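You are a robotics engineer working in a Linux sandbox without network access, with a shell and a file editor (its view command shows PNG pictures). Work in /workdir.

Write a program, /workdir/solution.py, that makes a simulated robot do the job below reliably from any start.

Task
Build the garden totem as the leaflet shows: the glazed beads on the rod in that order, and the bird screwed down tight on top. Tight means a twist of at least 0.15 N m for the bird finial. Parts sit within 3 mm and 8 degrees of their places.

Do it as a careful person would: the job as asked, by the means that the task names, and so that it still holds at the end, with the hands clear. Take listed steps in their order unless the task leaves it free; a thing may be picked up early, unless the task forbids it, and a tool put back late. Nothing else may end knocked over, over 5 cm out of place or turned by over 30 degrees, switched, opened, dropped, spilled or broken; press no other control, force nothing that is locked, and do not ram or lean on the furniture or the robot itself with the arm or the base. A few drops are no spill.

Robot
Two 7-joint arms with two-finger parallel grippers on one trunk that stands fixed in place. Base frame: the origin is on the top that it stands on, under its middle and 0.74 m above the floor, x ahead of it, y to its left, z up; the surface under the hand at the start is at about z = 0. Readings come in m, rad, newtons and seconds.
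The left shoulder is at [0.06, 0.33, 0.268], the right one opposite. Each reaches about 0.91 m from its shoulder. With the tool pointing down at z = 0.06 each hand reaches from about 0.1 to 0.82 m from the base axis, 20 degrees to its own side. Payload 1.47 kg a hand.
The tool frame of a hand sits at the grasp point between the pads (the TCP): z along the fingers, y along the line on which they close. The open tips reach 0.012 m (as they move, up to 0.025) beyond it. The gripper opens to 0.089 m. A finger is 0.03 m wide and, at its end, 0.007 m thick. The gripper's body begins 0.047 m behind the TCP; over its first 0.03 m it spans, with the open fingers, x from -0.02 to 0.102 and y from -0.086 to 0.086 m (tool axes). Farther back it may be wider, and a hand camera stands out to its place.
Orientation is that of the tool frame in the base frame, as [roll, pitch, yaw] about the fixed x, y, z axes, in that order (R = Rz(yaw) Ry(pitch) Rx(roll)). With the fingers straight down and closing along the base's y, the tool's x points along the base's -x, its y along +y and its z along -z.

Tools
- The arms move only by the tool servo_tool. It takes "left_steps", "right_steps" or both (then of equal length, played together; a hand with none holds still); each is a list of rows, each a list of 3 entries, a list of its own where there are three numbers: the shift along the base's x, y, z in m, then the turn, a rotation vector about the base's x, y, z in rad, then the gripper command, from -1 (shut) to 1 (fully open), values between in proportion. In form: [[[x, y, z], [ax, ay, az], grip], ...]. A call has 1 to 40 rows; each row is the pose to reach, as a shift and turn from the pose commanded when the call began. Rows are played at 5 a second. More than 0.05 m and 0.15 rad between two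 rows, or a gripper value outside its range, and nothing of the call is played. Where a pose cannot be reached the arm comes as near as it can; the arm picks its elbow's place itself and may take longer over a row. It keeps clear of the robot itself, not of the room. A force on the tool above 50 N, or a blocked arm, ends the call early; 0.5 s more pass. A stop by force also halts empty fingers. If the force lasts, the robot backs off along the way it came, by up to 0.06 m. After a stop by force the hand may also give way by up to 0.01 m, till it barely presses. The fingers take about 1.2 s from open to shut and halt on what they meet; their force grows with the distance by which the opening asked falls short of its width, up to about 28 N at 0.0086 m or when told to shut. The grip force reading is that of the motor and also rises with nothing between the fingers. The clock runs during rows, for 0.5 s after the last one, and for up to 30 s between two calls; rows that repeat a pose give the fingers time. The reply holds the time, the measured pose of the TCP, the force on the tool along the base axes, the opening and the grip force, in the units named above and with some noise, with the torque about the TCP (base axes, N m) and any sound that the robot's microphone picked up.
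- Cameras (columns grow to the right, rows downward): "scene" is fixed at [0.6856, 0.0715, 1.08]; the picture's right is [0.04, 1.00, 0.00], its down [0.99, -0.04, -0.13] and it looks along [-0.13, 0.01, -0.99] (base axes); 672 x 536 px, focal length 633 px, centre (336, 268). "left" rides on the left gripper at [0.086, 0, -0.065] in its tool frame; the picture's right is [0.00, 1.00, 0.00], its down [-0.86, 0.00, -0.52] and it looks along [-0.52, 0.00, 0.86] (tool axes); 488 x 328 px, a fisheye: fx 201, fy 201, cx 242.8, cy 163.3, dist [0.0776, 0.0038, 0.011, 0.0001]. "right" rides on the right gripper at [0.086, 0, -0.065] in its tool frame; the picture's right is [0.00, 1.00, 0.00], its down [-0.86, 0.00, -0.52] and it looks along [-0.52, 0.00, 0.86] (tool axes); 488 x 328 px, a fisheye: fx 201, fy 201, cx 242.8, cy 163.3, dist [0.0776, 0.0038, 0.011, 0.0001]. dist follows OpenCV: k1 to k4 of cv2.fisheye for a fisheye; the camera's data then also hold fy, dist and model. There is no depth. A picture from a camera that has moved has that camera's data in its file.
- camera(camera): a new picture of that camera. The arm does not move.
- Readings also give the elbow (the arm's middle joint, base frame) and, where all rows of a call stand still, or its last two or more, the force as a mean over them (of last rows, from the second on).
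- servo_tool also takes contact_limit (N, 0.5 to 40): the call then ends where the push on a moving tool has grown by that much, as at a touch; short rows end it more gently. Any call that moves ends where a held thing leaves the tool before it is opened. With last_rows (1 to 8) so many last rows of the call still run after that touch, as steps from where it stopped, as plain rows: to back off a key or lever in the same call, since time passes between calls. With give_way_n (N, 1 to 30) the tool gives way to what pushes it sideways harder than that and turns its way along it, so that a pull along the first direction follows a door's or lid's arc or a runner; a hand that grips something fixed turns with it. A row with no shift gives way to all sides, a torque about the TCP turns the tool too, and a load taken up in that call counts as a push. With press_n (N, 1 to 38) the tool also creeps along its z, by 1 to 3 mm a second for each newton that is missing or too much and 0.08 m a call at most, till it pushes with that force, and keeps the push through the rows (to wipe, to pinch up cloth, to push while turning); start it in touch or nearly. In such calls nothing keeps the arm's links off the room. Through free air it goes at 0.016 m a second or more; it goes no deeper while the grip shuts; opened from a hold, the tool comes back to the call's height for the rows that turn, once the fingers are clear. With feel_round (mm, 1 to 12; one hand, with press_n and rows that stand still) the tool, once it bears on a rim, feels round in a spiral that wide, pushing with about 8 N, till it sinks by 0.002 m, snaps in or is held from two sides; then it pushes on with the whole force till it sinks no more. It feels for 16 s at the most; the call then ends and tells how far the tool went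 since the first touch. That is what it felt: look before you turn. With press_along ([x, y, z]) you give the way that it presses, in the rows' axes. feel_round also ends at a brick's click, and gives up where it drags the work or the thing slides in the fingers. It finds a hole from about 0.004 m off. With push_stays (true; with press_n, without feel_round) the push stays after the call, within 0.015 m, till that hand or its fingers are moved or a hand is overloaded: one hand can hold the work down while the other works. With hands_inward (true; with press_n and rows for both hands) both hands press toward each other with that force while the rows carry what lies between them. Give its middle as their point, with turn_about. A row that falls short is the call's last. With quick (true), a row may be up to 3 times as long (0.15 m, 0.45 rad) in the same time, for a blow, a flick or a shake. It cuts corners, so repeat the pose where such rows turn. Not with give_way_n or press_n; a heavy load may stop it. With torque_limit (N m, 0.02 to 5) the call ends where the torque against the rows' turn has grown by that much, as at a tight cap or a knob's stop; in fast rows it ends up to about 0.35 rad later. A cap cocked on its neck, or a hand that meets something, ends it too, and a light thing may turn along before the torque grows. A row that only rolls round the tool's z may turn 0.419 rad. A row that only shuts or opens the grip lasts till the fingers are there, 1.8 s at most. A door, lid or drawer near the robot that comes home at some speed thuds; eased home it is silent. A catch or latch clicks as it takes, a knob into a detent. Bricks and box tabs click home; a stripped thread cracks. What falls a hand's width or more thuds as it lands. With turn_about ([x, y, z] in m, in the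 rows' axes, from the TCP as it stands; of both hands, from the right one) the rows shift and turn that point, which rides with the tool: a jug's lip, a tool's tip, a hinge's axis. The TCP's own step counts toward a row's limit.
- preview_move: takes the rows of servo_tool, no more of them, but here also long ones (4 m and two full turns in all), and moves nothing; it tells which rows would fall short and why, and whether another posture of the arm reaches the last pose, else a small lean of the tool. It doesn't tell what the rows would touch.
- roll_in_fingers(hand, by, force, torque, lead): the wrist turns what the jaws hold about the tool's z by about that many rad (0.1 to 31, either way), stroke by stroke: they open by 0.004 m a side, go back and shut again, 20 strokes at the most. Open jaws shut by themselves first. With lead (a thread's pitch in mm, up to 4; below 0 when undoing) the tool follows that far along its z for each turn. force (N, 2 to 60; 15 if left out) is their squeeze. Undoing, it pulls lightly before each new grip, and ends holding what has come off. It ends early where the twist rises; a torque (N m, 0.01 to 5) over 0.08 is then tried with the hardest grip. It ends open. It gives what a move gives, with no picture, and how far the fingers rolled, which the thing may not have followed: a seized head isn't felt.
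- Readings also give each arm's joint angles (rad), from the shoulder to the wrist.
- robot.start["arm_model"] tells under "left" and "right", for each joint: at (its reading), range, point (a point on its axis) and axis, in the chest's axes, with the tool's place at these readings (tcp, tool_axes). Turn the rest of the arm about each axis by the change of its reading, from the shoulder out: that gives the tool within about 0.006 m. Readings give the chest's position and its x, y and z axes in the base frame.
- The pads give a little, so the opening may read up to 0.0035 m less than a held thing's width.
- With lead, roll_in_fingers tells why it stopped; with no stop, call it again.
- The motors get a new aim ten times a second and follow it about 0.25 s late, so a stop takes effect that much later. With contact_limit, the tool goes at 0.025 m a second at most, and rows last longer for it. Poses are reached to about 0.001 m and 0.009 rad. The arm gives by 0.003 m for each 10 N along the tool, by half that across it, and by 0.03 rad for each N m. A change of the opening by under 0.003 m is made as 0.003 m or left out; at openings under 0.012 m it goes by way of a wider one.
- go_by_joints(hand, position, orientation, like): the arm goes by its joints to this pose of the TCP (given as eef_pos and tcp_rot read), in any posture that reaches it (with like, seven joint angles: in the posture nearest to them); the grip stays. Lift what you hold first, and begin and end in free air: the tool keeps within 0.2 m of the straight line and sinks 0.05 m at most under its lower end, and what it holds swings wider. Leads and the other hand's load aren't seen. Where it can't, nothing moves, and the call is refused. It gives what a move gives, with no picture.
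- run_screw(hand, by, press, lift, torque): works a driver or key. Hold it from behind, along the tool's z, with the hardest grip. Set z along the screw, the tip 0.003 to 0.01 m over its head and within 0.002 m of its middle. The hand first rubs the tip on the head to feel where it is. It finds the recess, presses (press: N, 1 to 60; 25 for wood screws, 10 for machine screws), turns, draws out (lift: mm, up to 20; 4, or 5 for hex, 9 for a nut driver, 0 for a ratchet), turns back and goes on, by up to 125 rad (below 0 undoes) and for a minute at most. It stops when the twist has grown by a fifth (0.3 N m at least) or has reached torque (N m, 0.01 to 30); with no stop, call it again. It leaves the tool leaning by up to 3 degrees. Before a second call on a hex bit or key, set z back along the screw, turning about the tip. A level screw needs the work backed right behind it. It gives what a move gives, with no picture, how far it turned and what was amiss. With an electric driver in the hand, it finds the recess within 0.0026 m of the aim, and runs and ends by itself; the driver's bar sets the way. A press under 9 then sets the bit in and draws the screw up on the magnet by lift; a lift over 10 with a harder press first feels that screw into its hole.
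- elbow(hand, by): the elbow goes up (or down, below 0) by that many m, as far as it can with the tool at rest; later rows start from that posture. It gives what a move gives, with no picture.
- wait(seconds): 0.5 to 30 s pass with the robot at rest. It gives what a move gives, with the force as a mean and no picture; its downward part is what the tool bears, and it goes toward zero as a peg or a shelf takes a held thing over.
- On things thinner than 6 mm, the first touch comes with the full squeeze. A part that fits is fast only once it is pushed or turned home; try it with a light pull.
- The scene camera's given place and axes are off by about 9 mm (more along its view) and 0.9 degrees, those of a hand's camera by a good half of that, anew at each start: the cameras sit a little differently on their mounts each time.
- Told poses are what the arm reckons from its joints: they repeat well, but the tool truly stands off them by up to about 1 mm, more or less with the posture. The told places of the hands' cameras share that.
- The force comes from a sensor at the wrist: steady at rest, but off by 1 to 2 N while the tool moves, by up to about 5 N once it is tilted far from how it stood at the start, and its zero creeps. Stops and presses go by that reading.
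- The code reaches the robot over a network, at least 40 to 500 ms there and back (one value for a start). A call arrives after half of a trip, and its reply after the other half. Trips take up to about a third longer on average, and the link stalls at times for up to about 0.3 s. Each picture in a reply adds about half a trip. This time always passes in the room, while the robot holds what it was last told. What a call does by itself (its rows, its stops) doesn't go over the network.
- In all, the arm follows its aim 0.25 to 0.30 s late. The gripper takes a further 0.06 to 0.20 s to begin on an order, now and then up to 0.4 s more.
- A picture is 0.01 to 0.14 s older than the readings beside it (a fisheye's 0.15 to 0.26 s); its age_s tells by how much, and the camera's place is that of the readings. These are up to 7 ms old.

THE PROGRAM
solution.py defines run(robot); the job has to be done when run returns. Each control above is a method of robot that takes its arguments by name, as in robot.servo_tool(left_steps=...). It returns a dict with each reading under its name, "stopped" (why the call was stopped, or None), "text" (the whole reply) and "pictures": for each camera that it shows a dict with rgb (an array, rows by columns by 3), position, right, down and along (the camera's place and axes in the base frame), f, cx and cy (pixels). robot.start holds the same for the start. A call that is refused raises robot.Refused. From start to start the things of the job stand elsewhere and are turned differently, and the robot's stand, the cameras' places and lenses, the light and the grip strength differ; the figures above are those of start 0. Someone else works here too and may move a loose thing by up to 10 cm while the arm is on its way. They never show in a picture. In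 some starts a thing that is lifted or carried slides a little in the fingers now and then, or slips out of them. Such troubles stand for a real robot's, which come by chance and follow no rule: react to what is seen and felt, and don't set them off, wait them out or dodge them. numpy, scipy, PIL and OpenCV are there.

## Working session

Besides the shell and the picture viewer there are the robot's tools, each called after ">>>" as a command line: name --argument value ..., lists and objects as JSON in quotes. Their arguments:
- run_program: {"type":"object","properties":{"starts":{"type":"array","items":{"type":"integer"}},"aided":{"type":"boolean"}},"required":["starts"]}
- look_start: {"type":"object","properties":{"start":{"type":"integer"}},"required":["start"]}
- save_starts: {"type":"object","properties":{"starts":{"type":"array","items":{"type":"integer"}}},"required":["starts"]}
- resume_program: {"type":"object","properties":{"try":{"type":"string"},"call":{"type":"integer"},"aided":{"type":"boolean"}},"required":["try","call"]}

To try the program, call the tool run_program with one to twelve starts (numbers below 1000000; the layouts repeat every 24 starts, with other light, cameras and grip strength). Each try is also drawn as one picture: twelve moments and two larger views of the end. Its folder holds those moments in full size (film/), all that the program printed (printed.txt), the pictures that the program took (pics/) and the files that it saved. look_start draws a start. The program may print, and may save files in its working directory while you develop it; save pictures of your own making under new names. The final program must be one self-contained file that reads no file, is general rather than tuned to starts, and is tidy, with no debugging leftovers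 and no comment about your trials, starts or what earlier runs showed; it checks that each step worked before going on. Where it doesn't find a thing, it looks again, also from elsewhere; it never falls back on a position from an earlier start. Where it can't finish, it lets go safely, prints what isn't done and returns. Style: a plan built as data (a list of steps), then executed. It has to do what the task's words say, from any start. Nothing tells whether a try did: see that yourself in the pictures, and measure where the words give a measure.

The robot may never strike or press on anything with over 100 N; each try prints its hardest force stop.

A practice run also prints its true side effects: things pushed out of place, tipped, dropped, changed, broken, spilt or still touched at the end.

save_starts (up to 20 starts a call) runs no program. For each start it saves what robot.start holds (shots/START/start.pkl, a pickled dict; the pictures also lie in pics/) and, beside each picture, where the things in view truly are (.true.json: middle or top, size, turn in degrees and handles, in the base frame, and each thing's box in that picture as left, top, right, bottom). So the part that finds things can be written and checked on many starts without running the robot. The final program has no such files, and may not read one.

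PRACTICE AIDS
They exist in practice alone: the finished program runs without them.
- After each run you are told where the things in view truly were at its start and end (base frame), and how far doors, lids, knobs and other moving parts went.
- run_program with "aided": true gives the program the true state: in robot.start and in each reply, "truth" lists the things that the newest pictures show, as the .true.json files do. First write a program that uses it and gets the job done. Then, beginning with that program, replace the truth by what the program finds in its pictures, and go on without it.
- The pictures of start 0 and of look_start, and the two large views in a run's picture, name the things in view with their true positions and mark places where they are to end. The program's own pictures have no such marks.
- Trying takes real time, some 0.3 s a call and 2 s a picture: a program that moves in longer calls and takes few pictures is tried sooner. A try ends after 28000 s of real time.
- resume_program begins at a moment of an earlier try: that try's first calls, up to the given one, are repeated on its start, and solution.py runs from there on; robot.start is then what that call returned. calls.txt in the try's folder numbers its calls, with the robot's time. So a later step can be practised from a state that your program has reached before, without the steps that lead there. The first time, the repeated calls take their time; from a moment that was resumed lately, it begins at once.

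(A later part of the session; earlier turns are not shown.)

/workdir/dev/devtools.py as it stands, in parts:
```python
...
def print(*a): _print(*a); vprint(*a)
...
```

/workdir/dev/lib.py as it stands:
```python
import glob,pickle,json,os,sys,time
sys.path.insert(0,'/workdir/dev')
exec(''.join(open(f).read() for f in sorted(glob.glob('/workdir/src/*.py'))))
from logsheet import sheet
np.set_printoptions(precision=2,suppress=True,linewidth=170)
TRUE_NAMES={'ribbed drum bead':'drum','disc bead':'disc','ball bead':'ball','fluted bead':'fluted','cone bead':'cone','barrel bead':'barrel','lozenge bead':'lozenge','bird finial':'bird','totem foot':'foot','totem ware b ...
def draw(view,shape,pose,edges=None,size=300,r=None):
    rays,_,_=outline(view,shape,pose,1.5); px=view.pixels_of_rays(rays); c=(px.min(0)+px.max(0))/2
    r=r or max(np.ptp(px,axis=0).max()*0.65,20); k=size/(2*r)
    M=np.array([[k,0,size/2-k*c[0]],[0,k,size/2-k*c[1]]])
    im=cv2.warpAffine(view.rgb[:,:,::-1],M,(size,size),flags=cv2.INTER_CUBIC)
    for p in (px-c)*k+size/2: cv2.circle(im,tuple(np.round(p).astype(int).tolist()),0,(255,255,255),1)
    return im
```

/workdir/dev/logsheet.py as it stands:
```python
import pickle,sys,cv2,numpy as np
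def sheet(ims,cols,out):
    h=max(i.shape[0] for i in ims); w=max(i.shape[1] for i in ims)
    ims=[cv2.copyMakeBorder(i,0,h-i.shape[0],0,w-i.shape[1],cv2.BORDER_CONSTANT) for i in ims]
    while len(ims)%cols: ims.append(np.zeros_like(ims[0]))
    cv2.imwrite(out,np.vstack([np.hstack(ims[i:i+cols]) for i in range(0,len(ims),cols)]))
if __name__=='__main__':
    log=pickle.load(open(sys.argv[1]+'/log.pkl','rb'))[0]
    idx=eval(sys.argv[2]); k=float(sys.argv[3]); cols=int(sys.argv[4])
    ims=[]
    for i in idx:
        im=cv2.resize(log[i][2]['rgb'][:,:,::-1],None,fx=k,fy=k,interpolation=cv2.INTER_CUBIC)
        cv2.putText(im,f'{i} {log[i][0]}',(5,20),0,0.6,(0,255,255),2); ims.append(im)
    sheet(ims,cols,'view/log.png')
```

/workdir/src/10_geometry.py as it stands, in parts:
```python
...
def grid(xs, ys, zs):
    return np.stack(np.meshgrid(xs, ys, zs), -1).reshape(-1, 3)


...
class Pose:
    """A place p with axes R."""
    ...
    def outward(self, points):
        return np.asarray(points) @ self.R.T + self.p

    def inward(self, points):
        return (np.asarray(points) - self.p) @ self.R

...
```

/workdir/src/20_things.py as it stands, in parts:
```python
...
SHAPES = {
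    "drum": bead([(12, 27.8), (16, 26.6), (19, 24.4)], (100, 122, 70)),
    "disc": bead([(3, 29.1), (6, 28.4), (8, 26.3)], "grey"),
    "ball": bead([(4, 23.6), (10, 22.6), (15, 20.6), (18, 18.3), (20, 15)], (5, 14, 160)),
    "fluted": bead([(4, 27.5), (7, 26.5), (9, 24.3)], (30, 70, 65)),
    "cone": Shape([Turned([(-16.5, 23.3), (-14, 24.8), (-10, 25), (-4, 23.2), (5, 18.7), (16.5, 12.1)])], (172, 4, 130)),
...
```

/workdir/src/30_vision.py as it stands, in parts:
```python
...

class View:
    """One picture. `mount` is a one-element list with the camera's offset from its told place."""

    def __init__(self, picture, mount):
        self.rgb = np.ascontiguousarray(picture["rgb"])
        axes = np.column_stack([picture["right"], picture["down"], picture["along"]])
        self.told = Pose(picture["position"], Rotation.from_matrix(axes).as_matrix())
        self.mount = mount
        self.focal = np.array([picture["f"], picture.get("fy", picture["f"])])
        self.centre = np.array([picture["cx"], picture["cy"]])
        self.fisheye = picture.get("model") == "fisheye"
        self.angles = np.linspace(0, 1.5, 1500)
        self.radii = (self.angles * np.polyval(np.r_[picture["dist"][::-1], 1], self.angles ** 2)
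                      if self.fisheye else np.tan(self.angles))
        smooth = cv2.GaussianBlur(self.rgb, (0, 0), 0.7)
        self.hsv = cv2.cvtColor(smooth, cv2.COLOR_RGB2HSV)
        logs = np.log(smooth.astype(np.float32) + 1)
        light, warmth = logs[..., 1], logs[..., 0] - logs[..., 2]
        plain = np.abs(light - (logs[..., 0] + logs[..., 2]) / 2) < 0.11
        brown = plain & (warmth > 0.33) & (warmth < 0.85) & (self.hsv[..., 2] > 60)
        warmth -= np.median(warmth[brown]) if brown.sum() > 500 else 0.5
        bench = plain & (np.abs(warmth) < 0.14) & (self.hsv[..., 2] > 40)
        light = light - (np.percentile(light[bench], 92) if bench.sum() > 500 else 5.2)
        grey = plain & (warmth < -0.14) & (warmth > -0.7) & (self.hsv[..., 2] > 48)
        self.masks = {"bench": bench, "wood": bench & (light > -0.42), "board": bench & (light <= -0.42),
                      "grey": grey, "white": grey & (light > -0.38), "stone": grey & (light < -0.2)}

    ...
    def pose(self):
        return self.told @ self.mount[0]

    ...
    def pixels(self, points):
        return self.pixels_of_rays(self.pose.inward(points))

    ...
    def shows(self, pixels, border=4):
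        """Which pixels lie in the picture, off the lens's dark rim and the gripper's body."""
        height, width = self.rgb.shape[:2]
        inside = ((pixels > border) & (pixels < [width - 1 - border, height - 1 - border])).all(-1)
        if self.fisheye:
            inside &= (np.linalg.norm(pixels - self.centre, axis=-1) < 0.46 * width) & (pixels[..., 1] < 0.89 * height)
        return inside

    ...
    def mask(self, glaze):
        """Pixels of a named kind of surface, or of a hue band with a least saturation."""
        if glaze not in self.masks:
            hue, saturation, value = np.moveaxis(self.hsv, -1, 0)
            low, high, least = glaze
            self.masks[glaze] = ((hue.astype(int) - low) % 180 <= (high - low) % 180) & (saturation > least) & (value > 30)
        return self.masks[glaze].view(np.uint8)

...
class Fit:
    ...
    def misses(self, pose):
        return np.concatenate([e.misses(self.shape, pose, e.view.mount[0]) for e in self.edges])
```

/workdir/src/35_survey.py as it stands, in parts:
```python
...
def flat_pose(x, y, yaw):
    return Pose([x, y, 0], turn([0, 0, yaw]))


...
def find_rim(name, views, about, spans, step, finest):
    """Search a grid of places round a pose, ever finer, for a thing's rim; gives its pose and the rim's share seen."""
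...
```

View /workdir/start0/pics/000_scene.png

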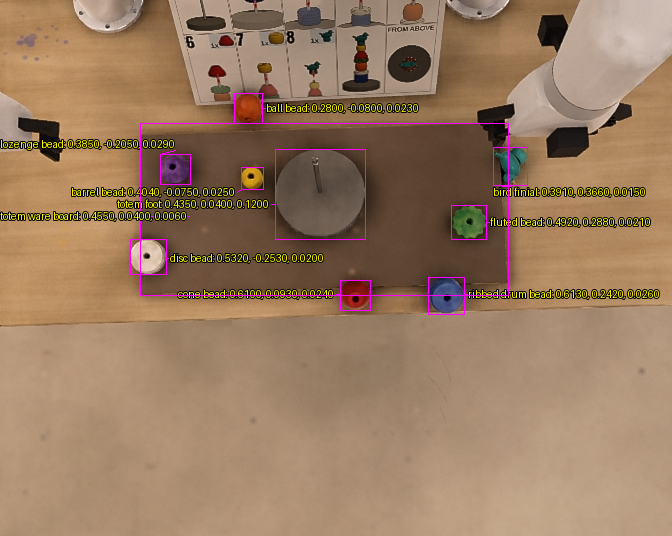

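```bash
cd /workdir && cat > dev/t_layout.py <<'EOF'
exec(open('/workdir/dev/lib.py').read())
for s in list(range(24))+[26]:
    if s==2: continue
    S=pickle.load(open(f'shots/{s}/start.pkl','rb')); T={}
    for c in('left','right','scene'):
        for t in json.load(open(f'shots/{s}/pics/000_{c}.true.json'))['things']: T[TRUE_NAMES[t['name']]]=t
    B=flat_pose(*T['board']['centre'][:2],np.radians(T['board']['yaw']))
    if B.inward([0,0,0])[1]>0: B=B@flat_pose(0,0,np.pi)
    L=T.get('leaflet')
    f=lambda p:B.inward(p)[:2]
    ps=np.array([f(T[n]['centre']) for n in SHAPES if n in T])
    print(s,'leaf',f(L['centre']) if L else None,round((L['yaw']+180-np.degrees(np.arctan2(B.R[1,0],B.R[0,0]))+180)%360-180) if L else '','foot',f(T['foot']['centre']),'elb',f(S['left_elbow']),f(S['right_elbow']),'sh',f([.06,.33,0]),f([.06,-.33,0]),'parts',len(ps),ps.min(0),ps.max(0))
for s in (0,8,20,3):
    S=pickle.load(open(f'shots/{s}/start.pkl','rb')); print(s,S['left_joint angles'],S['right_joint angles'],S['left_eef_pos'],S['right_eef_pos'])
print(S['arm_model'])
EOF
python3 dev/t_layout.py
```

```text
0 leaf None  foot [ 0.   -0.02] elb [-0.48 -0.39] [ 0.56 -0.39] sh [-0.29 -0.4 ] [ 0.37 -0.39] parts 8 [-0.33 -0.17] [0.29 0.16]
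1 leaf [ 0.03 -0.28] -4 foot [ 0.   -0.02] elb [-0.48 -0.44] [ 0.35 -0.38] sh [-0.34 -0.4 ] [ 0.32 -0.39] parts 8 [-0.32 -0.07] [0.26 0.12]
3 leaf [ 0.03 -0.33] 3 foot [ 0.   -0.02] elb [-0.5   0.05] [-0.44 -0.5 ] sh [-0.5   0.13] [-0.5  -0.54] parts 7 [-0.24 -0.13] [0.28 0.16]
4 leaf [ 0.04 -0.29] -1 foot [ 0.   -0.02] elb [-0.46 -0.47] [ 0.35 -0.4 ] sh [-0.34 -0.4 ] [ 0.32 -0.39] parts 8 [-0.34 -0.12] [0.32 0.17]
5 leaf [-0.1  -0.28] 2 foot [ 0.   -0.02] elb [-0.47 -0.41] [ 0.38 -0.41] sh [-0.44 -0.4 ] [ 0.22 -0.39] parts 8 [-0.29 -0.11] [0.29 0.13]
6 leaf [-0.01 -0.28] -3 foot [ 0.   -0.02] elb [-0.4  -0.44] [ 0.42 -0.42] sh [-0.34 -0.4 ] [ 0.32 -0.39] parts 8 [-0.27 -0.17] [0.37 0.14]
7 leaf [ 0.08 -0.27] -1 foot [ 0.   -0.02] elb [-0.25 -0.44] [ 0.36 -0.31] sh [-0.24 -0.4 ] [ 0.42 -0.39] parts 8 [-0.3  -0.12] [0.34 0.16]
8 leaf [-0.02 -0.33] -2 foot [ 0.   -0.02] elb [ 0.4  -0.55] [0.35 0.11] sh [ 0.38 -0.54] [0.38 0.13] parts 8 [-0.33 -0.07] [0.26 0.14]
9 leaf [ 0.04 -0.32] -3 foot [ 0.   -0.02] elb [-0.57 -0.  ] [-0.45 -0.48] sh [-0.5   0.12] [-0.5  -0.54] parts 7 [-0.28 -0.04] [0.13 0.15]
10 leaf [ 0.07 -0.29] 2 foot [ 0.   -0.02] elb [-0.49 -0.39] [ 0.57 -0.42] sh [-0.24 -0.4 ] [ 0.42 -0.39] parts 8 [-0.24 -0.16] [0.25 0.16]
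11 leaf [ 0.08 -0.27] -3 foot [ 0.   -0.02] elb [-0.44 -0.42] [ 0.44 -0.41] sh [-0.24 -0.4 ] [ 0.42 -0.39] parts 8 [-0.3  -0.07] [0.29 0.16]
12 leaf [-0.02 -0.33] 9 foot [ 0.   -0.02] elb [-0.56  0.32] [-0.51 -0.55] sh [-0.5   0.12] [-0.5  -0.54] parts 7 [-0.34 -0.14] [0.15 0.1 ]
13 leaf [-0.01 -0.33] -5 foot [ 0.   -0.02] elb [-0.43  0.06] [-0.27 -0.46] sh [-0.4   0.13] [-0.4  -0.54] parts 8 [-0.35 -0.17] [0.32 0.15]
14 leaf [ 0.01 -0.33] -6 foot [ 0.   -0.02] elb [ 0.37 -0.52] [ 0.45 -0.  ] sh [ 0.38 -0.54] [0.38 0.13] parts 8 [-0.33 -0.11] [0.27 0.16]
15 leaf [ 0.03 -0.32] 11 foot [ 0.   -0.02] elb [-0.59  0.01] [-0.38 -0.46] sh [-0.5   0.12] [-0.5  -0.54] parts 8 [-0.26 -0.12] [0.26 0.16]
16 leaf [-0.01 -0.26] -2 foot [ 0.   -0.02] elb [-0.45 -0.43] [ 0.44 -0.37] sh [-0.34 -0.4 ] [ 0.32 -0.39] parts 8 [-0.25 -0.09] [0.37 0.16]
17 leaf [-0.04 -0.28] 1 foot [ 0.   -0.02] elb [-0.43 -0.49] [ 0.27 -0.32] sh [-0.34 -0.4 ] [ 0.32 -0.39] parts 8 [-0.3  -0.11] [0.25 0.16]
18 leaf [ 0.05 -0.3 ] -1 foot [ 0.   -0.02] elb [-0.41 -0.46] [ 0.52 -0.2 ] sh [-0.24 -0.4 ] [ 0.42 -0.39] parts 8 [-0.29 -0.16] [0.29 0.14]
19 leaf [ 0.02 -0.32] 6 foot [ 0.   -0.02] elb [-0.6   0.02] [-0.41 -0.47] sh [-0.5   0.13] [-0.5  -0.54] parts 7 [-0.27 -0.12] [0.27 0.16]
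20 leaf [-0.06 -0.31] 1 foot [ 0.   -0.02] elb [-0.46 -0.01] [-0.37 -0.53] sh [-0.45  0.08] [-0.45 -0.58] parts 8 [-0.33 -0.12] [0.32 0.17]
21 leaf [ 0.06 -0.27] 1 foot [ 0.   -0.02] elb [-0.46 -0.43] [ 0.44 -0.41] sh [-0.24 -0.4 ] [ 0.42 -0.39] parts 8 [-0.27 -0.12] [0.25 0.17]
22 leaf [ 0.08 -0.29] -2 foot [ 0.   -0.02] elb [-0.46 -0.45] [ 0.37 -0.35] sh [-0.24 -0.4 ] [ 0.42 -0.39] parts 8 [-0.29 -0.12] [0.26 0.16]
23 leaf [ 0.01 -0.29] 2 foot [ 0.   -0.02] elb [-0.45 -0.46] [ 0.4  -0.42] sh [-0.34 -0.4 ] [ 0.32 -0.39] parts 8 [-0.26 -0.17] [0.33 0.17]
26 leaf [ 0.01 -0.31] 9 foot [ 0.   -0.02] elb [-0.58 -0.01] [-0.46 -0.49] sh [-0.5   0.12] [-0.5  -0.54] parts 7 [-0.35 -0.03] [0.33 0.15]
0 [1.384, -0.777, -0.951, 2.096, -0.607, 1.566, -2.538] [1.354, -0.803, -0.941, 2.108, -0.621, 1.58, -2.553] [0.4381, 0.3174, 0.3131] [0.4339, -0.3299, 0.3128]
8 [0.773, -0.265, 0.07, 1.906, 0.019, 1.503, -2.299] [-0.944, -0.099, 0.677, 1.932, 0.065, 1.288, 2.854] [0.3197, 0.03, 0.3706] [0.5036, -0.4373, 0.2955]
20 [-1.073, -0.435, 0.59, 2.234, 0.25, 1.288, 2.545] [0.525, 0.166, 0.194, 1.674, -0.033, 1.306, -2.419] [0.4079, 0.4659, 0.2805] [0.4623, 0.0089, 0.2863]
3 [-1.114, -0.349, 0.724, 2.183, 0.244, 1.234, 2.639] [0.483, 0.052, 0.143, 1.628, -0.007, 1.461, -2.515] [0.4441, 0.4454, 0.268] [0.4606, -0.0434, 0.3508]
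{'left': {'at': [-1.11404, -0.34959, 0.72466, 2.18323, 0.244, 1.23465, 2.63929], 'range': [[-3.05433, 3.05433], [-2.02458, 2.05949], [-3.05433, 3.05433], [-0.05236, 3.15905], [-3.05433, 3.05433], [-1.65806, 3.10669], [-3.05433, 3.05433]], 'point': [[0.06, 0.33, 0.0], [0.06, 0.33, 0.0], [0.0157, 0.2399, 0.2753], [0.0633, 0.2577, 0.2888], [0.3774, 0.4088, 0.2467], [0.3774, 0.4088, 0.2467], [0.4441, 0.4453, 0.1496]], 'axis': [[0.0, 0.0, -1.0], [-0.8975, 0.441, 0.0], [0.151, 0.3074, -0.9395], [-0.3972, 0.8892, 0.2271], [-0.8275, -0.454, 0.3303], [-0.4813, 0.8765, -0.001], [-0.0001, 0.0011, 1.0]], 'slides': [False, False, False, False, False, False, False], 'tcp': [0.4441, 0.4452, -0.0002], 'tool_axes': [[-1.0, 0.0001, -0.0001], [0.0001, 1.0, -0.0011], [0.0001, -0.0011, -1.0]]}, 'right': {'at': [0.48311, 0.05219, 0.14277, 1.62874, -0.0075, 1.46102, -2.51572], 'range': [[-3.05433, 3.05433], [-2.02458, 2.05949], [-3.05433, 3.05433], [-0.05236, 3.15905], [-3.05433, 3.05433], [-1.65806, 3.10669], [-3.05433, 3.05433]], 'point': [[0.06, -0.33, 0.0], [0.06, -0.33, 0.0], [0.0735, -0.3229, 0.2926], [0.116, -0.2922, 0.2899], [0.399, -0.0881, 0.3295], [0.399, -0.0881, 0.3295], [0.4606, -0.0435, 0.2325]], 'axis': [[0.0, 0.0, 1.0], [-0.4645, 0.8856, 0.0], [0.0462, 0.0242, 0.9986], [-0.5856, 0.8106, 0.0074], [0.8053, 0.5828, -0.1093], [-0.5863, 0.8101, 0.0], [0.0002, 0.0001, -1.0]], 'slides': [False, False, False, False, False, False, False], 'tcp': [0.4607, -0.0435, 0.0827], 'tool_axes': [[-1.0, -0.0006, -0.0002], [-0.0006, 1.0, 0.0001], [0.0002, 0.0001, -1.0]]}}
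```

```bash
cd /workdir && ls runs/012_start20 runs/012_start20/film && python3 dev/logsheet.py runs/012_start20 "range(3,9)" 1 3 || true
```

```text
runs/012_start20:
calls.txt
film
film.png
log.pkl
log.txt
pics
printed.txt
solution.py

runs/012_start20/film:
00_0s.png
01_6s.png
02_6s.png
03_11s.png
04_17s.png
05_25s.png
06_25s.png
07_32s.png
08_37s.png
09_44s.png
10_44s.png
11_45s.png
```

```bash
cd /workdir && cat dev/t_expo.py; cat dev/exp_screw.py; cat > dev/t_warm.py <<'EOF'
exec(open('/workdir/dev/lib.py').read())
def pics():
    for s in range(40):
        if s==2: continue
        S=pickle.load(open(f'shots/{s}/start.pkl','rb')); T={}
        for c in('left','right','scene'):
            for t in json.load(open(f'shots/{s}/pics/000_{c}.true.json'))['things']: T[TRUE_NAMES[t['name']]]=t
        for c,p in S['pictures'].items(): yield (s,c),p,T
    for r in('005_start7','005_start23','006_start1','007_start1','011_start0','011_start18'):
        for i,e in enumerate(pickle.load(open(f'runs/{r}/log.pkl','rb'))[0]): yield (r,i),e[2],e[4]
E=[];K=[]
for k,p,T in pics():
    v=View(p,[Pose([0,0,0])]); B=flat_pose(*T['board']['centre'][:2],np.radians(T['board']['yaw']))
    smooth=cv2.GaussianBlur(v.rgb,(0,0),.7); logs=np.log(smooth.astype(np.float32)+1); light,warmth=logs[...,1],logs[...,0]-logs[...,2]
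    plain=np.abs(light-(logs[...,0]+logs[...,2])/2)<.11; brown=plain&(warmth>.33)&(warmth<.85)&(v.hsv[...,2]>60)
    px=v.pixels(B.outward(grid(np.linspace(-.29,.29,40),np.linspace(-.12,.12,20),[.012]))); px=px[v.shows(px)].astype(int); b=brown[px[:,1],px[:,0]]
    if b.sum()<80: continue
    w=np.median(warmth[px[b,1],px[b,0]]); E.append(np.percentile(warmth[brown],[50,70,80,85,90,95])-w); K.append(k)
E=np.array(E); print(len(E)); print(np.percentile(E,[0,1,5,50,95,99,100],axis=0).round(3))
EOF
python3 dev/t_warm.py
```

```text
exec(open('/workdir/dev/lib.py').read())
for run in sys.argv[1:]:
    log=pickle.load(open(f'runs/{run}/log.pkl','rb'))[0]; out={}
    for tag,c,p,r,T in log:
        if 'board' not in T: continue
        v=View(p,[Pose([0,0,0])]); B=flat_pose(*T['board']['centre'][:2],np.radians(T['board']['yaw']))
        P=B.outward(grid(np.linspace(-.29,.29,30),np.linspace(-.12,.12,14),[.012])); px=v.pixels(P); ok=v.shows(px)&(v.pose.inward(P)[:,2]>0)
        if ok.sum()<60: continue
        at=px[ok].round().astype(int); L=np.log(v.rgb[at[:,1],at[:,0]]+1.)
        out.setdefault(c,[]).append((np.median(L[:,1]),np.median(L[:,0]-L[:,2]),np.median(L[:,1]-L[:,[0,2]].mean(1))))
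    for c,o in out.items(): print(run,c,'light',np.array(o)[:16,0],'\n     warm',np.array(o)[:16,1],'green',np.array(o)[:3,2])
def run(robot):
    spy=Spy(robot); T={TRUE_NAMES[t['name']]:t for t in json.load(open('/workdir/shots/1/pics/000_scene.true.json'))['things']}
    room=true_room(T); del room.loose['bird']
    S=pickle.load(open('/workdir/shots/1/start.pkl','rb')); spy.start=dict(spy.start,arm_model=S['arm_model']); spy.start['chest position']=S['chest position']
    arms=dev_arms(spy,room); A,B=arms['left'],arms['right']; B.grip=-1
    try:
        def turnrows(a,g,dz=0,n=None):
            n=n or int(np.ceil(abs(a)/.4)); return [[[0,0,dz*j/n],[0,0,-a*j/n],g] for j in range(1,n+1)]
        B.play(turnrows(-2.2,-1)); B.rest(); z0=B.pose.p[2]-.005
        ways=[]
        for hd in np.arange(24)*np.pi/12:
            for ln in(-.7,-.9):
                R=leaning(hd,ln); tip=room.foot.p+UP*.043+R[:,2]*[1,1,0]/abs(np.sin(ln))*-.042
                g=Pose(tip-R@[-.015,0,finger_tip(.07)],R); r=A.hand_room(g.p[None]+[0,0,.01],R[None],[.07]); 
                if r[0][0]>.004 and r[1][0]>.02: ways.append([g.shifted(.05*UP-.06*g.axis),g.shifted(.012*UP)])
        k,q=best(A,ways); A.set_gap(.07); A.travel(q); A.slide(ways[k][1]); print(A.slide(A.pose.shifted(-.025*UP),step=.002,contact_limit=4),A.pose.p-ways[k][1].p)
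        print(A.play([[[0,0,0],[0,0,0],A.grip]]*8,press_n=15,press_along=[0,0,-1],push_stays=True),force(A),A.pose.p-ways[k][1].p); snap(A,'hold')
        print(B.slide(B.pose.shifted(-.025*UP),step=.002,contact_limit=4)); B.rest(); print('sunk',(B.pose.p[2]-z0)*1e3,force(B)); snap(B,'on'); print(spy.truth['bird'])
        a=np.pi; tot=0
        for i in range(12):
            q0=B.q[6]; B.grip=-1
            if i==11: break
            st=B.play([[[0,0,0],[0,0,0],-1]]+turnrows(a,-1,-.000625),torque_limit=.25,**(dict(press_n=3) if i==0 else {})); B.rest(); tot+=B.q[6]-q0
            print(i,round(tot/6.283,2),'z',round((B.pose.p[2]-z0)*1e3,2),B.pose.p[:2],force(B),B.reading('ft_torque'),B.gap,st)
            if st: break
            B.play([[[0,0,0],[0,0,0],1]]+turnrows(-np.pi,1)+[[[0,0,0],[0,0,np.pi],1]])
        snap(B,'x'); print(spy.truth['bird'],force(A),spy.n)
        B.rest(4); q0=B.q[6]; B.play(turnrows(2.5,-1,-.0005),torque_limit=.15)
        for j in range(24):
            B.play(turnrows(.07,-1,n=1)*4); r=[l for l in B.readings['text'].split('\n') if not l.startswith(('t:','left_','right_','chest'))]
            print(round((tot+B.q[6]-q0)/6.283,3),B.reading('ft_torque')[2],B.gap,r)
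            if abs(B.reading('ft_torque')[2])>1.2 or B.q[6]>2.9: break
        B.set_gap(.088); snap(B,'end'); print(spy.truth['bird'],spy.truth['foot'])
    finally: spy.save()
import json
245
[[-0.2  -0.01  0.    0.01  0.02  0.04]
 [-0.17 -0.01  0.01  0.02  0.03  0.05]
 [-0.04  0.    0.02  0.03  0.04  0.07]
 [-0.    0.03  0.05  0.06  0.08  0.13]
 [ 0.03  0.07  0.1   0.12  0.17  0.25]
 [ 0.05  0.1   0.14  0.16  0.21  0.29]
 [ 0.15  0.2   0.23  0.25  0.27  0.32]]
```

```bash
cd /workdir && python3 - <<'EOF'
import re
p='src/30_vision.py'; s=open(p).read()
s=s.replace('''class View:
    """One picture. `mount` is a one-element list with the camera's offset from its told place."""

    def __init__(self, picture, mount):
''','''class Camera:
    """One of the robot's cameras, with its offset from the told place as far as that is known."""

    def __init__(self, robot, name):
        self.robot, self.name, self.mount = robot, name, Pose([0, 0, 0])

    def view(self):
        return View(self.robot.camera(camera=self.name)["pictures"][self.name], self)


class View:
    """One picture, with masks for the kinds of surface in it."""

    def __init__(self, picture, camera):
''')
s=s.replace("        self.mount = mount\n","        self.camera = camera\n")
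s=s.replace("warmth -= np.median(warmth[brown]) if","warmth -= np.percentile(warmth[brown], 75) - 0.04 if")
s=s.replace("return self.told @ self.mount[0]","return self.told @ self.camera.mount")
s=s.replace("e.view.mount[0]","e.view.camera.mount")
open(p,'w').write(s)
EOF
cat >> dev/lib.py <<'EOF'
def cam(mount=None):
    c=Camera(None,''); c.mount=mount or c.mount; return c
def shot(s):
    S=pickle.load(open(f'/workdir/shots/{s}/start.pkl','rb')); T={}
    for c in('left','right','scene'):
        for t in json.load(open(f'/workdir/shots/{s}/pics/000_{c}.true.json'))['things']: T[TRUE_NAMES[t['name']]]=t
    return S,T
EOF
cat > dev/t_survey.py <<'EOF'
exec(open('/workdir/dev/lib.py').read())
def err(P,t,off=0,mod=360): return np.r_[(P.p[:2]-t['centre'][:2])*1e3,(np.degrees(np.arctan2(P.R[1,0],P.R[0,0]))-t['yaw']-off+mod/2)%mod-mod/2].round(0)
ims=[]
for s in eval(sys.argv[1]):
    if s==2: continue
    S,T=shot(s)
    vs=[View(p,cam()) for p in S['pictures'].values()]; t0=time.time()
    B,sb=find_rim('board',vs,flat_pose(.5,0,0),(.25,.35,np.pi/2),.035,.012); t1=time.time()
    if B.inward([0,0,0])[1]>0: B=B@flat_pose(0,0,np.pi)
    L,sl=find_rim('leaflet',vs,B@flat_pose(0,-.3,0),(.15,.08,.3),.02,.012)
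    F,sf=find_rim('foot',vs,B,(.25,.1,0),.02,.012)
    print(s,err(B,T['board'],0,180),round(sb,2),'|',err(L,T['leaflet'],180) if 'leaflet' in T else L.p,round(sl,2),'|',err(F,T['foot'])[:2],round(sf,2),'t %.1f %.1f'%(t1-t0,time.time()-t1))
    for v in vs[:1]:
        im=np.zeros_like(v.rgb)
        for k,c in(('wood',(120,180,220)),('board',(30,60,110)),('stone',(110,110,110)),('white',(255,255,255))): im[v.mask(k)>0]=c
        for q in v.pixels(L.outward(RIMS['leaflet'][0])): cv2.circle(im,tuple(q.astype(int).tolist()),4,(0,0,255),-1)
        ims.append(cv2.resize(im,None,fx=.45,fy=.45))
sheet(ims[:24],6,'view/log.png')
EOF
python3 dev/t_survey.py "range(40)"
```

```text
0 [-12.   9.  -0.] 1.64 | [0.15 0.06 0.  ] 0.44 | [-12.   9.] 2.92 t 0.6 0.1
1 [-0. -3.  0.] 2.02 | [-1. 13.  0.] 0.61 | [ -3. -13.] 2.5 t 0.6 0.1
3 [-6. -4.  0.] 1.2 | [-2. -3.  1.] 1.36 | [-6. -7.] 2.67 t 0.6 0.1
4 [-0.  7. -0.] 2.11 | [ 4. 12.  1.] 1.22 | [2. 2.] 2.92 t 0.6 0.1
5 [-7.  3.  0.] 1.89 | [ -9. -21.   2.] 0.69 | [-4. -4.] 2.33 t 0.6 0.1
6 [-1. 11.  0.] 2.16 | [0. 9. 1.] 0.86 | [-1.  3.] 2.96 t 0.6 0.1
7 [0. 7. 0.] 1.61 | [-0. 15.  1.] 0.5 | [-3.  7.] 2.54 t 0.6 0.1
8 [ 0.  4. -1.] 1.57 | [-3.  5.  0.] 1.06 | [-1.  3.] 2.62 t 0.6 0.1
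9 [-5.  3. -0.] 2.07 | [-11.   6.   0.] 1.33 | [-6.  2.] 2.67 t 0.6 0.1
10 [ 0. -2. -0.] 2.2 | [ 6. -5.  0.] 0.97 | [2. 1.] 2.88 t 0.6 0.1
11 [-4.  2. -0.] 1.55 | [-2.  3.  1.] 0.81 | [-4. -6.] 2.83 t 0.6 0.1
12 [-1.  0.  0.] 1.82 | [-4.  2. -1.] 1.31 | [-2.  2.] 2.5 t 0.6 0.1
13 [ 3. -2. -0.] 1.68 | [ 7.  5. -0.] 1.22 | [ 2. -2.] 2.83 t 0.6 0.1
14 [-8. -6.  2.] 1.16 | [-0. -4. -2.] 1.0 | [-7. -8.] 2.92 t 0.6 0.1
15 [-2.  0. -0.] 1.61 | [8. 2. 1.] 1.08 | [ 6. -2.] 2.83 t 0.6 0.1
16 [-2. -5.  1.] 2.0 | [ -0. -17.   1.] 1.03 | [-2. -7.] 2.67 t 0.6 0.1
17 [-6.  6. -1.] 2.02 | [-3.  2. -1.] 0.61 | [-6. -3.] 2.83 t 0.6 0.1
18 [  4. -15.   1.] 1.27 | [ 12. -14.  -0.] 0.53 | [  3. -14.] 1.75 t 0.6 0.1
19 [-10.  -4.  -1.] 1.34 | [1. 0. 1.] 1.31 | [ -0. -14.] 2.21 t 0.6 0.1
20 [ 0. -1.  1.] 1.36 | [-2. -4.  0.] 0.83 | [-2. -5.] 2.12 t 0.6 0.1
21 [-2. 10.  0.] 1.57 | [ 5. 16. -0.] 0.64 | [0. 4.] 2.17 t 0.6 0.1
22 [-1. -5. -0.] 1.8 | [-2. -8.  0.] 0.89 | [ 1. -6.] 2.92 t 0.6 0.1
23 [-8. 14. -0.] 1.89 | [ 4.  7. -0.] 0.81 | [-3.  4.] 2.75 t 0.6 0.1
24 [ 8. -6. -0.] 1.8 | [ 10. -15.   1.] 0.64 | [ 8. -5.] 2.79 t 0.4 0.1
25 [3. 8. 1.] 2.0 | [13.  2.  0.] 1.14 | [18.  5.] 2.79 t 0.5 0.1
26 [-9. -0. -1.] 2.14 | [-8.  1. -0.] 1.31 | [-5. -2.] 2.75 t 0.5 0.1
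27 [-5. -8.  0.] 1.8 | [18.  3.  2.] 0.89 | [-0.  2.] 2.21 t 0.6 0.1
28 [-11.   7.   0.] 1.8 | [ 4. -6.  1.] 0.67 | [-6. -3.] 2.33 t 0.6 0.1
29 [  2. -13.   0.] 1.98 | [ 10. -31.   0.] 1.03 | [ 3. -9.] 2.38 t 0.6 0.1
30 [-7.  7.  1.] 1.86 | [ 0.  3. -0.] 0.78 | [-5.  6.] 2.33 t 0.5 0.1
31 [ -9. -16.  -2.] 1.57 | [  3. -12.   1.] 0.69 | [ -9. -10.] 2.17 t 0.6 0.1
32 [33. -6.  1.] 0.98 | [ 7. -5. -1.] 0.69 | [ 1. -7.] 2.21 t 0.6 0.1
33 [-1.  3.  0.] 1.89 | [3. 2. 1.] 1.33 | [-3.  2.] 2.79 t 0.6 0.1
34 [-5.  7. -1.] 1.11 | [ 2.  3. -0.] 0.64 | [4. 4.] 1.75 t 0.6 0.1
35 [-3.  2.  0.] 1.73 | [-0.  7.  1.] 0.78 | [-1. -4.] 2.83 t 0.5 0.1
36 [-7. -5. -0.] 2.23 | [-9. -4.  0.] 1.19 | [-8. -5.] 2.88 t 0.5 0.1
37 [-3. -3. -0.] 1.77 | [-1.  0. -0.] 1.08 | [ 0. -1.] 2.88 t 0.6 0.1
38 [-0. -1.  0.] 1.27 | [-4. -6.  1.] 1.03 | [-2. -4.] 3.0 t 0.5 0.1
39 [ 7. -0. -1.] 1.61 | [ 4. -1.  1.] 1.25 | [ 0. -4.] 2.75 t 0.5 0.1
```

```bash
cd /workdir && cat runs/009_start1/printed.txt | cut -c1-200 | head -50; echo; cat runs/010_start1/printed.txt | cut -c1-160 | head -40
```

```text
stopped in row 10 (left hand): the force on the tool changed by as much as was asked; the commanded pose now lies on the row's line, as far along as the tool got [-0.0001  0.0003 -0.0145]
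None [-2.3  2.2 15.1] [ 0.0002 -0.0002 -0.0149]
stopped in row 7 (right hand): the force on the tool changed by as much as was asked; the commanded pose now lies on the row's line, as far along as the tool got
sunk -3.699999999999981 [ 0.1  0.1 -0.2]
{'name': 'bird finial', 'centre': [0.434, -0.011, 0.251], 'size': [0.067, 0.029, 0.054], 'yaw': 125.0, 'tilt': 3, 'foot_top_z': [0.222, 0.279]}
0 0.51 z -4.7 [ 0.4347 -0.0102] [1.6 0.2 2.7] [ 0.15 -0.21 -0.01] 0.0276 None
1 1.02 z -6.2 [ 0.4353 -0.011 ] [ 4.   2.1 -0.1] [-0.19  0.19  0.02] 0.0276 None
2 1.53 z -6.8 [ 0.4351 -0.011 ] [ 4.   2.  -0.1] [-0.17  0.2   0.03] 0.0276 None
3 2.04 z -7.3 [ 0.4352 -0.0113] [ 2.6 -0.1  0.3] [0.   0.   0.03] 0.0276 None
4 2.54 z -7.8 [ 0.4349 -0.0115] [4.4 1.1 0.7] [-0.05  0.04  0.02] 0.0276 None
5 3.05 z -8.6 [ 0.4356 -0.0118] [ 3.3 -0.5 -0.1] [-0.06  0.05  0.01] 0.0276 None
6 3.56 z -9.3 [ 0.4355 -0.012 ] [ 3.  -1.2  0. ] [-0.05  0.04  0.02] 0.0276 None
7 4.06 z -9.8 [ 0.4354 -0.0119] [ 3.6 -0.7 -0.1] [-0.04  0.03  0.01] 0.0276 None
8 4.57 z -10.7 [ 0.4351 -0.0116] [ 3.6 -0.5  0. ] [-0.17  0.15  0.03] 0.0276 None
9 5.08 z -10.9 [ 0.4354 -0.0116] [ 3.2 -0.3  0.1] [-0.05  0.02  0.02] 0.0276 None
10 5.58 z -12.1 [ 0.4353 -0.0117] [ 3.4 -1.   0.2] [-0.04 -0.01  0.01] 0.0276 None
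{'name': 'bird finial', 'centre': [0.435, -0.011, 0.243], 'size': [0.067, 0.029, 0.054], 'yaw': -57.0, 'tilt': 0, 'foot_top_z': [0.216, 0.271]} [-2.7  0.8 15.2] 45
5.993 0.01 0.0276 ["right joints allow a turn about the tool's z of: [1.92, -4.014]"]
6.004 0.01 0.0276 ["right joints allow a turn about the tool's z of: [1.745, -4.189]"]
6.015 0.01 0.0276 ["right joints allow a turn about the tool's z of: [1.745, -4.189]"]
6.027 0.02 0.0276 ["right joints allow a turn about the tool's z of: [1.745, -4.363]"]
6.037 0.02 0.0276 ["right joints allow a turn about the tool's z of: [1.571, -4.363]"]
6.05 0.02 0.0276 ["right joints allow a turn about the tool's z of: [1.571, -4.363]"]
6.061 0.01 0.0276 ["right joints allow a turn about the tool's z of: [1.396, -4.538]"]
6.073 0.02 0.0276 ["right joints allow a turn about the tool's z of: [1.396, -4.538]"]
6.084 0.02 0.0276 ["right joints allow a turn about the tool's z of: [1.396, -4.712]"]
6.095 0.01 0.0276 ["right joints allow a turn about the tool's z of: [1.222, -4.712]"]
6.107 0.02 0.0276 ["right joints allow a turn about the tool's z of: [1.222, -4.887]"]
6.118 0.01 0.0276 ["right joints allow a turn about the tool's z of: [1.047, -4.887]"]
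6.129 0.01 0.0276 ["right joints allow a turn about the tool's z of: [1.047, -4.887]"]
6.14 0.01 0.0276 ["right joints allow a turn about the tool's z of: [1.047, -5.061]"]
6.152 0.01 0.0276 ["right joints allow a turn about the tool's z of: [0.873, -5.061]"]
6.164 0.0 0.0276 ["right joints allow a turn about the tool's z of: [0.873, -5.236]"]
6.174 0.02 0.0276 ["right joints allow a turn about the tool's z of: [0.698, -5.236]"]
6.186 0.0 0.0276 ["right joints allow a turn about the tool's z of: [0.698, -5.236]"]
6.196 0.0 0.0276 ["right joints allow a turn about the tool's z of: [0.698, -5.411]"]
6.207 0.02 0.0276 ["right joints allow a turn about the tool's z of: [0.524, -5.411]"]
6.219 0.02 0.0276 ["right joints allow a turn about the tool's z of: [0.524, -5.585]"]
6.23 0.02 0.0276 ["right joints allow a turn about the tool's z of: [0.349, -5.585]"]
6.242 0.01 0.0276 ["right joints allow a turn about the tool's z of: [0.349, -5.585]"]
6.252 0.01 0.0276 ["right joints allow a turn about the tool's z of: [0.349, -5.76]"]
{'name': 'bird finial', 'centre': [0.435, -0.011, 0.243], 'size': [0.067, 0.029, 0.054], 'yaw': 64.0, 'tilt': 0, 'foot_top_z': [0.215, 0.27]} {'name': 'totem foot', 'centre': [0.435, -0.011, 0.12], 's

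0.76 0.02 0.0276 [-2.2, 1.2, 15.0] []
0.81 0.01 0.0276 [-2.3, 1.5, 15.1] []
0.86 0.02 0.0276 [-2.4, 1.4, 15.1] []
0.91 0.02 0.0276 [-2.3, 1.3, 15.0] []
0.97 0.02 0.0276 [-2.4, 1.4, 15.2] []
1.02 0.02 0.0276 [-2.4, 1.4, 15.1] []
1.07 0.02 0.0276 [-2.4, 1.5, 15.1] []
1.12 0.02 0.0276 [-2.5, 1.5, 15.1] []
1.17 0.02 0.0276 [-2.4, 1.4, 15.1] []
1.22 0.02 0.0276 [-2.5, 1.6, 15.1] []
1.27 0.02 0.0276 [-2.5, 1.5, 15.2] []
1.33 0.02 0.0276 [-2.6, 1.5, 15.2] []
1.38 0.01 0.0276 [-2.5, 1.4, 15.1] []
1.42 0.01 0.0276 [-2.5, 1.5, 15.2] []
1.48 -0.01 0.0276 [-2.5, 1.5, 15.2] []
1.53 0.03 0.0276 [-2.6, 1.5, 15.3] []
1.58 0.0 0.0276 [-2.4, 1.4, 15.2] []
1.63 0.0 0.0276 [-2.3, 1.4, 15.1] []
1.68 0.04 0.0276 [-2.4, 1.4, 15.1] []
1.74 0.04 0.0276 [-2.3, 1.4, 15.2] []
1.78 0.06 0.0276 [-2.3, 1.4, 15.1] []
1.84 0.09 0.0276 [-2.3, 1.3, 15.1] []
1.89 0.12 0.0276 [-2.3, 1.3, 15.1] []
1.94 0.13 0.0276 [-2.3, 1.3, 15.0] []
1.99 0.15 0.0276 [-2.3, 1.4, 15.1] []
2.04 0.17 0.0276 [-2.3, 1.3, 15.1] []
2.09 0.18 0.0276 [-2.3, 1.2, 15.0] []
2.14 0.17 0.0276 [-2.2, 1.2, 14.9] []
2.18 0.5 0.0276 [-2.2, 1.3, 15.0] []
2.23 0.46 0.0276 [-2.2, 1.1, 15.1] []
2.28 0.48 0.0276 [-2.1, 1.2, 15.0] []
2.33 0.56 0.028 [-2.1, 1.2, 15.1] []
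2.38 0.7 0.028 [-2.1, 1.0, 15.1] []
2.43 0.82 0.0288 [-2.0, 0.9, 15.0] []
2.48 0.8 0.0296 [-2.0, 0.8, 14.9] []
2.53 0.9 0.03 [-1.9, 0.7, 14.8] []
-55.0 89.0
```

```bash
cd /workdir && grep -v "pic " runs/006_start1/log.txt | cut -c1-230 | sed -n 1,48p; python3 - <<'EOF'
import pickle
for r in('006_start1','007_start1'):
    print([ (i,e[0]) for i,e in enumerate(pickle.load(open(f'/workdir/runs/{r}/log.pkl','rb'))[0])])
EOF
```

```text
   [1] go_by l t=1.7 p=[0.3299, 0.5007, 0.3302] F=[-0.2, -0.4, 0.2] T=[0.06, -0.03, 0.0] gap=0.0888 g=0.1 [ 0.49 -0.8  -0.7   2.22 -0.48  1.59 -2.19] dq=0.01 
   [2] go_by r t=3.8 p=[0.3298, -0.5006, 0.3299] F=[0.1, 0.1, 0.0] T=[-0.01, 0.01, 0.01] gap=0.0888 g=0.1 [ 0.75 -0.98 -0.78  2.19 -0.63  1.73 -2.  ] dq=0.03 
   [3] servo l t=5.8 p=[0.3298, 0.5, 0.3301] F=[0.0, 0.0, 0.0] T=[-0.01, 0.0, -0.01] gap=0.076 g=0.0   
   [4] go_by l t=10.0 p=[0.4375, 0.1188, 0.1044] F=[-1.5, -0.5, 1.1] T=[0.05, -0.28, -0.03] gap=0.076 g=0.1 [-0.38  0.67  0.93  1.81 -0.22  1.43  0.66] dq=0.00 
   [5] servo l t=11.5 p=[0.4375, 0.1189, 0.1042] F=[-1.5, -0.3, 1.3] T=[0.02, -0.3, -0.01] gap=0.076 g=0.0   
   [7] servo l t=14.2 p=[0.4158, 0.1195, 0.0408] F=[-1.6, -0.3, 1.5] T=[0.02, -0.31, -0.01] gap=0.076 g=0.1   
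None
   [9] servo l t=17.1 p=[0.4159, 0.1193, 0.041] F=[-1.4, -0.4, 1.8] T=[0.04, -0.26, 0.0] gap=0.0536 g=27.9   
gap 0.0536
   [11] servo l t=19.3 p=[0.416, 0.1189, 0.1011] F=[-1.5, 0.1, 0.0] T=[-0.02, -0.29, 0.02] gap=0.0536 g=27.0   
in hand [2.9838 0.3342 9.9742] [ 2.45    0.5024 10.5802] 1.5434812183658058 0.6599540917245572
   [13] go_by l t=21.3 p=[0.4124, 0.1009, 0.264] F=[-1.2, 0.0, 0.1] T=[0.01, -0.27, 0.02] gap=0.0536 g=27.3 [-0.48  0.35  1.06  1.7   0.03  1.69  0.7 ] dq=0.08 
   [14] go_by l t=23.1 p=[0.4376, -0.0089, 0.297] F=[-1.2, 0.1, -0.3] T=[0.01, -0.2, 0.06] gap=0.0536 g=27.6 [-0.38  0.58  1.2   1.52  0.01  1.55  1.33] dq=0.02 
   [15] servo l t=24.9 p=[0.4375, -0.0073, 0.2633] F=[-1.3, -0.1, -0.1] T=[0.05, -0.25, 0.06] gap=0.0536 g=27.6   
   [17] servo l t=26.9 p=[0.4375, -0.0074, 0.2633] F=[-1.2, 0.0, -0.2] T=[0.05, -0.25, 0.06] gap=0.0536 g=27.6   
F0 [-1.2  0.  -0.2]
   [18] servo l t=30.3 p=[0.4371, -0.0084, 0.2415] F=[-1.4, 0.3, -0.3] T=[0.01, -0.24, 0.09] gap=0.0536 g=27.7   
None
   [19] servo l t=31.8 p=[0.437, -0.0084, 0.2416] F=[-1.4, 0.3, -0.4] T=[0.01, -0.24, 0.09] gap=0.0536 g=27.5   
F1 [-1.4  0.3 -0.4] [-0.0004 -0.0001 -0.0154]
   [21] servo l t=35.4 p=[0.4373, -0.009, 0.1945] F=[-1.2, 0.1, -0.5] T=[0.01, -0.19, 0.07] gap=0.0536 g=27.9   
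None
   [22] servo l t=36.8 p=[0.4373, -0.009, 0.1946] F=[-1.2, 0.0, -0.3] T=[0.03, -0.2, 0.06] gap=0.0536 g=27.6   
F2 [-1.2  0.  -0.3] [-0.0001 -0.0007  0.1266]
   [24] servo l t=41.0 p=[0.4377, -0.0078, 0.1326] F=[-1.3, 0.1, -0.3] T=[0.03, -0.23, 0.07] gap=0.0536 g=28.0   
None
   [25] servo l t=42.5 p=[0.4376, -0.0078, 0.1326] F=[-1.3, 0.0, -0.3] T=[0.04, -0.23, 0.06] gap=0.0536 g=28.6   
F2 [-1.3  0.  -0.3] [0.0002 0.0005 0.0646]
   [27] servo l t=44.3 p=[0.4382, -0.008, 0.1294] F=[-0.6, 0.0, 1.1] T=[0.03, -0.16, 0.07] gap=0.0536 g=27.5   stopped in row 2 (left hand): the force on the tool changed by as much as was asked; the commanded pose now lies on the
stopped in row 2 (left hand): the force on the tool changed by as much as was asked; the commanded pose now lies on the row's line, as far along as the tool got
   [28] servo l t=45.8 p=[0.4379, -0.0079, 0.1294] F=[-0.4, 1.4, 1.2] T=[-0.09, -0.13, 0.09] gap=0.0536 g=27.5   
F2 [-0.4  1.4  1.2] [0.0005 0.0004 0.0614]
   [30] servo l t=48.1 p=[0.438, -0.0081, 0.1299] F=[-1.0, 0.6, 2.2] T=[-0.04, -0.18, 0.09] gap=0.0712 g=0.1   
   [31] servo l t=50.4 p=[0.4753, 0.0137, 0.1964] F=[-1.2, 0.0, 0.9] T=[0.02, -0.22, 0.05] gap=0.0712 g=0.1   
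[0.434, -0.01, 0.063] [0.435, -0.01, 0.12] 0
   [33] go_by l t=55.6 p=[0.3302, 0.5, 0.3302] F=[0.0, -0.3, -0.2] T=[0.05, 0.01, 0.01] gap=0.0712 g=0.1 [ 0.48 -0.79 -0.69  2.22 -0.47  1.59 -2.2 ] dq=0.02 
   [34] servo r t=57.4 p=[0.3302, -0.5002, 0.3298] F=[-0.1, 0.1, 0.1] T=[-0.01, -0.01, 0.01] gap=0.078 g=0.2   
   [35] go_by r t=62.6 p=[0.473, -0.2847, 0.1033] F=[0.2, 0.2, 0.2] T=[-0.07, 0.05, 0.09] gap=0.078 g=0.0 [ 1.56 -0.84 -1.68  2.4  -0.38  0.77  1.74] dq=0.06 
   [36] servo r t=64.1 p=[0.4731, -0.2847, 0.1034] F=[0.1, 0.1, 0.1] T=[-0.05, 0.04, 0.08] gap=0.078 g=0.1   
   [38] servo r t=66.8 p=[0.4731, -0.2637, 0.0388] F=[0.0, 0.1, 0.2] T=[-0.07, 0.03, 0.08] gap=0.078 g=0.1   
None
   [40] servo r t=69.4 p=[0.4731, -0.2638, 0.039] F=[-0.2, -0.1, 0.3] T=[-0.03, 0.02, 0.08] gap=0.0596 g=27.2   
gap 0.0596
   [42] servo r t=71.7 p=[0.4725, -0.2638, 0.0986] F=[0.1, 0.3, -0.7] T=[-0.06, 0.04, 0.07] gap=0.0596 g=26.8   
in hand [ 9.5962  0.1287 16.4179] [ 9.2655 -0.215  15.7835] 2.3923140718917373 0.7187454265995823
   [44] go_by r t=74.0 p=[0.4402, -0.142, 0.2726] F=[0.3, 0.1, -0.3] T=[-0.08, 0.06, 0.11] gap=0.0596 g=27.1 [ 1.56 -0.69 -1.2   2.26  0.04  1.03  1.9 ] dq=0.07 
   [45] go_by r t=75.6 p=[0.4351, -0.0102, 0.2948] F=[-0.1, -0.4, -0.8] T=[0.01, 0.04, 0.08] gap=0.0596 g=26.5 [ 2.03 -0.56 -1.32  2.08 -0.03  0.96  2.  ] dq=0.08 
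   [46] servo r t=77.5 p=[0.4359, -0.0119, 0.2605] F=[0.3, 0.2, -0.2] T=[-0.09, 0.05, 0.09] gap=0.0596 g=27.1   
[(0, ''), (1, ''), (2, ''), (3, 'drum pre'), (4, 'drum at'), (5, 'drum shut'), (6, 'drum up'), (7, 'drum over'), (8, 'drum in'), (9, 'drum down'), (10, 'drum down'), (11, 'drum down'), (12, 'drum left'), (13, 'disc pre'), (14, 'disc at'), (15, 'disc shut'), (16, 'disc up'), (17, 'disc over'), (18, 'disc in'), (19, 'disc down'), (20, 'disc down'), (21, 'disc down'), (22, 'disc left')]
[(0, ''), (1, ''), (2, ''), (3, 'bird'), (4, 'bird'), (5, 'bird'), (6, 'pre'), (7, 'at'), (8, 'shut'), (9, 'up'), (10, 'ho pre'), (11, 'ho pre'), (12, 'ho at'), (13, 'ho at'), (14, 'ho done'), (15, 'ho done'), (16, 'over'), (17, 'on'), (18, 'turned'), (19, 'open')]
```

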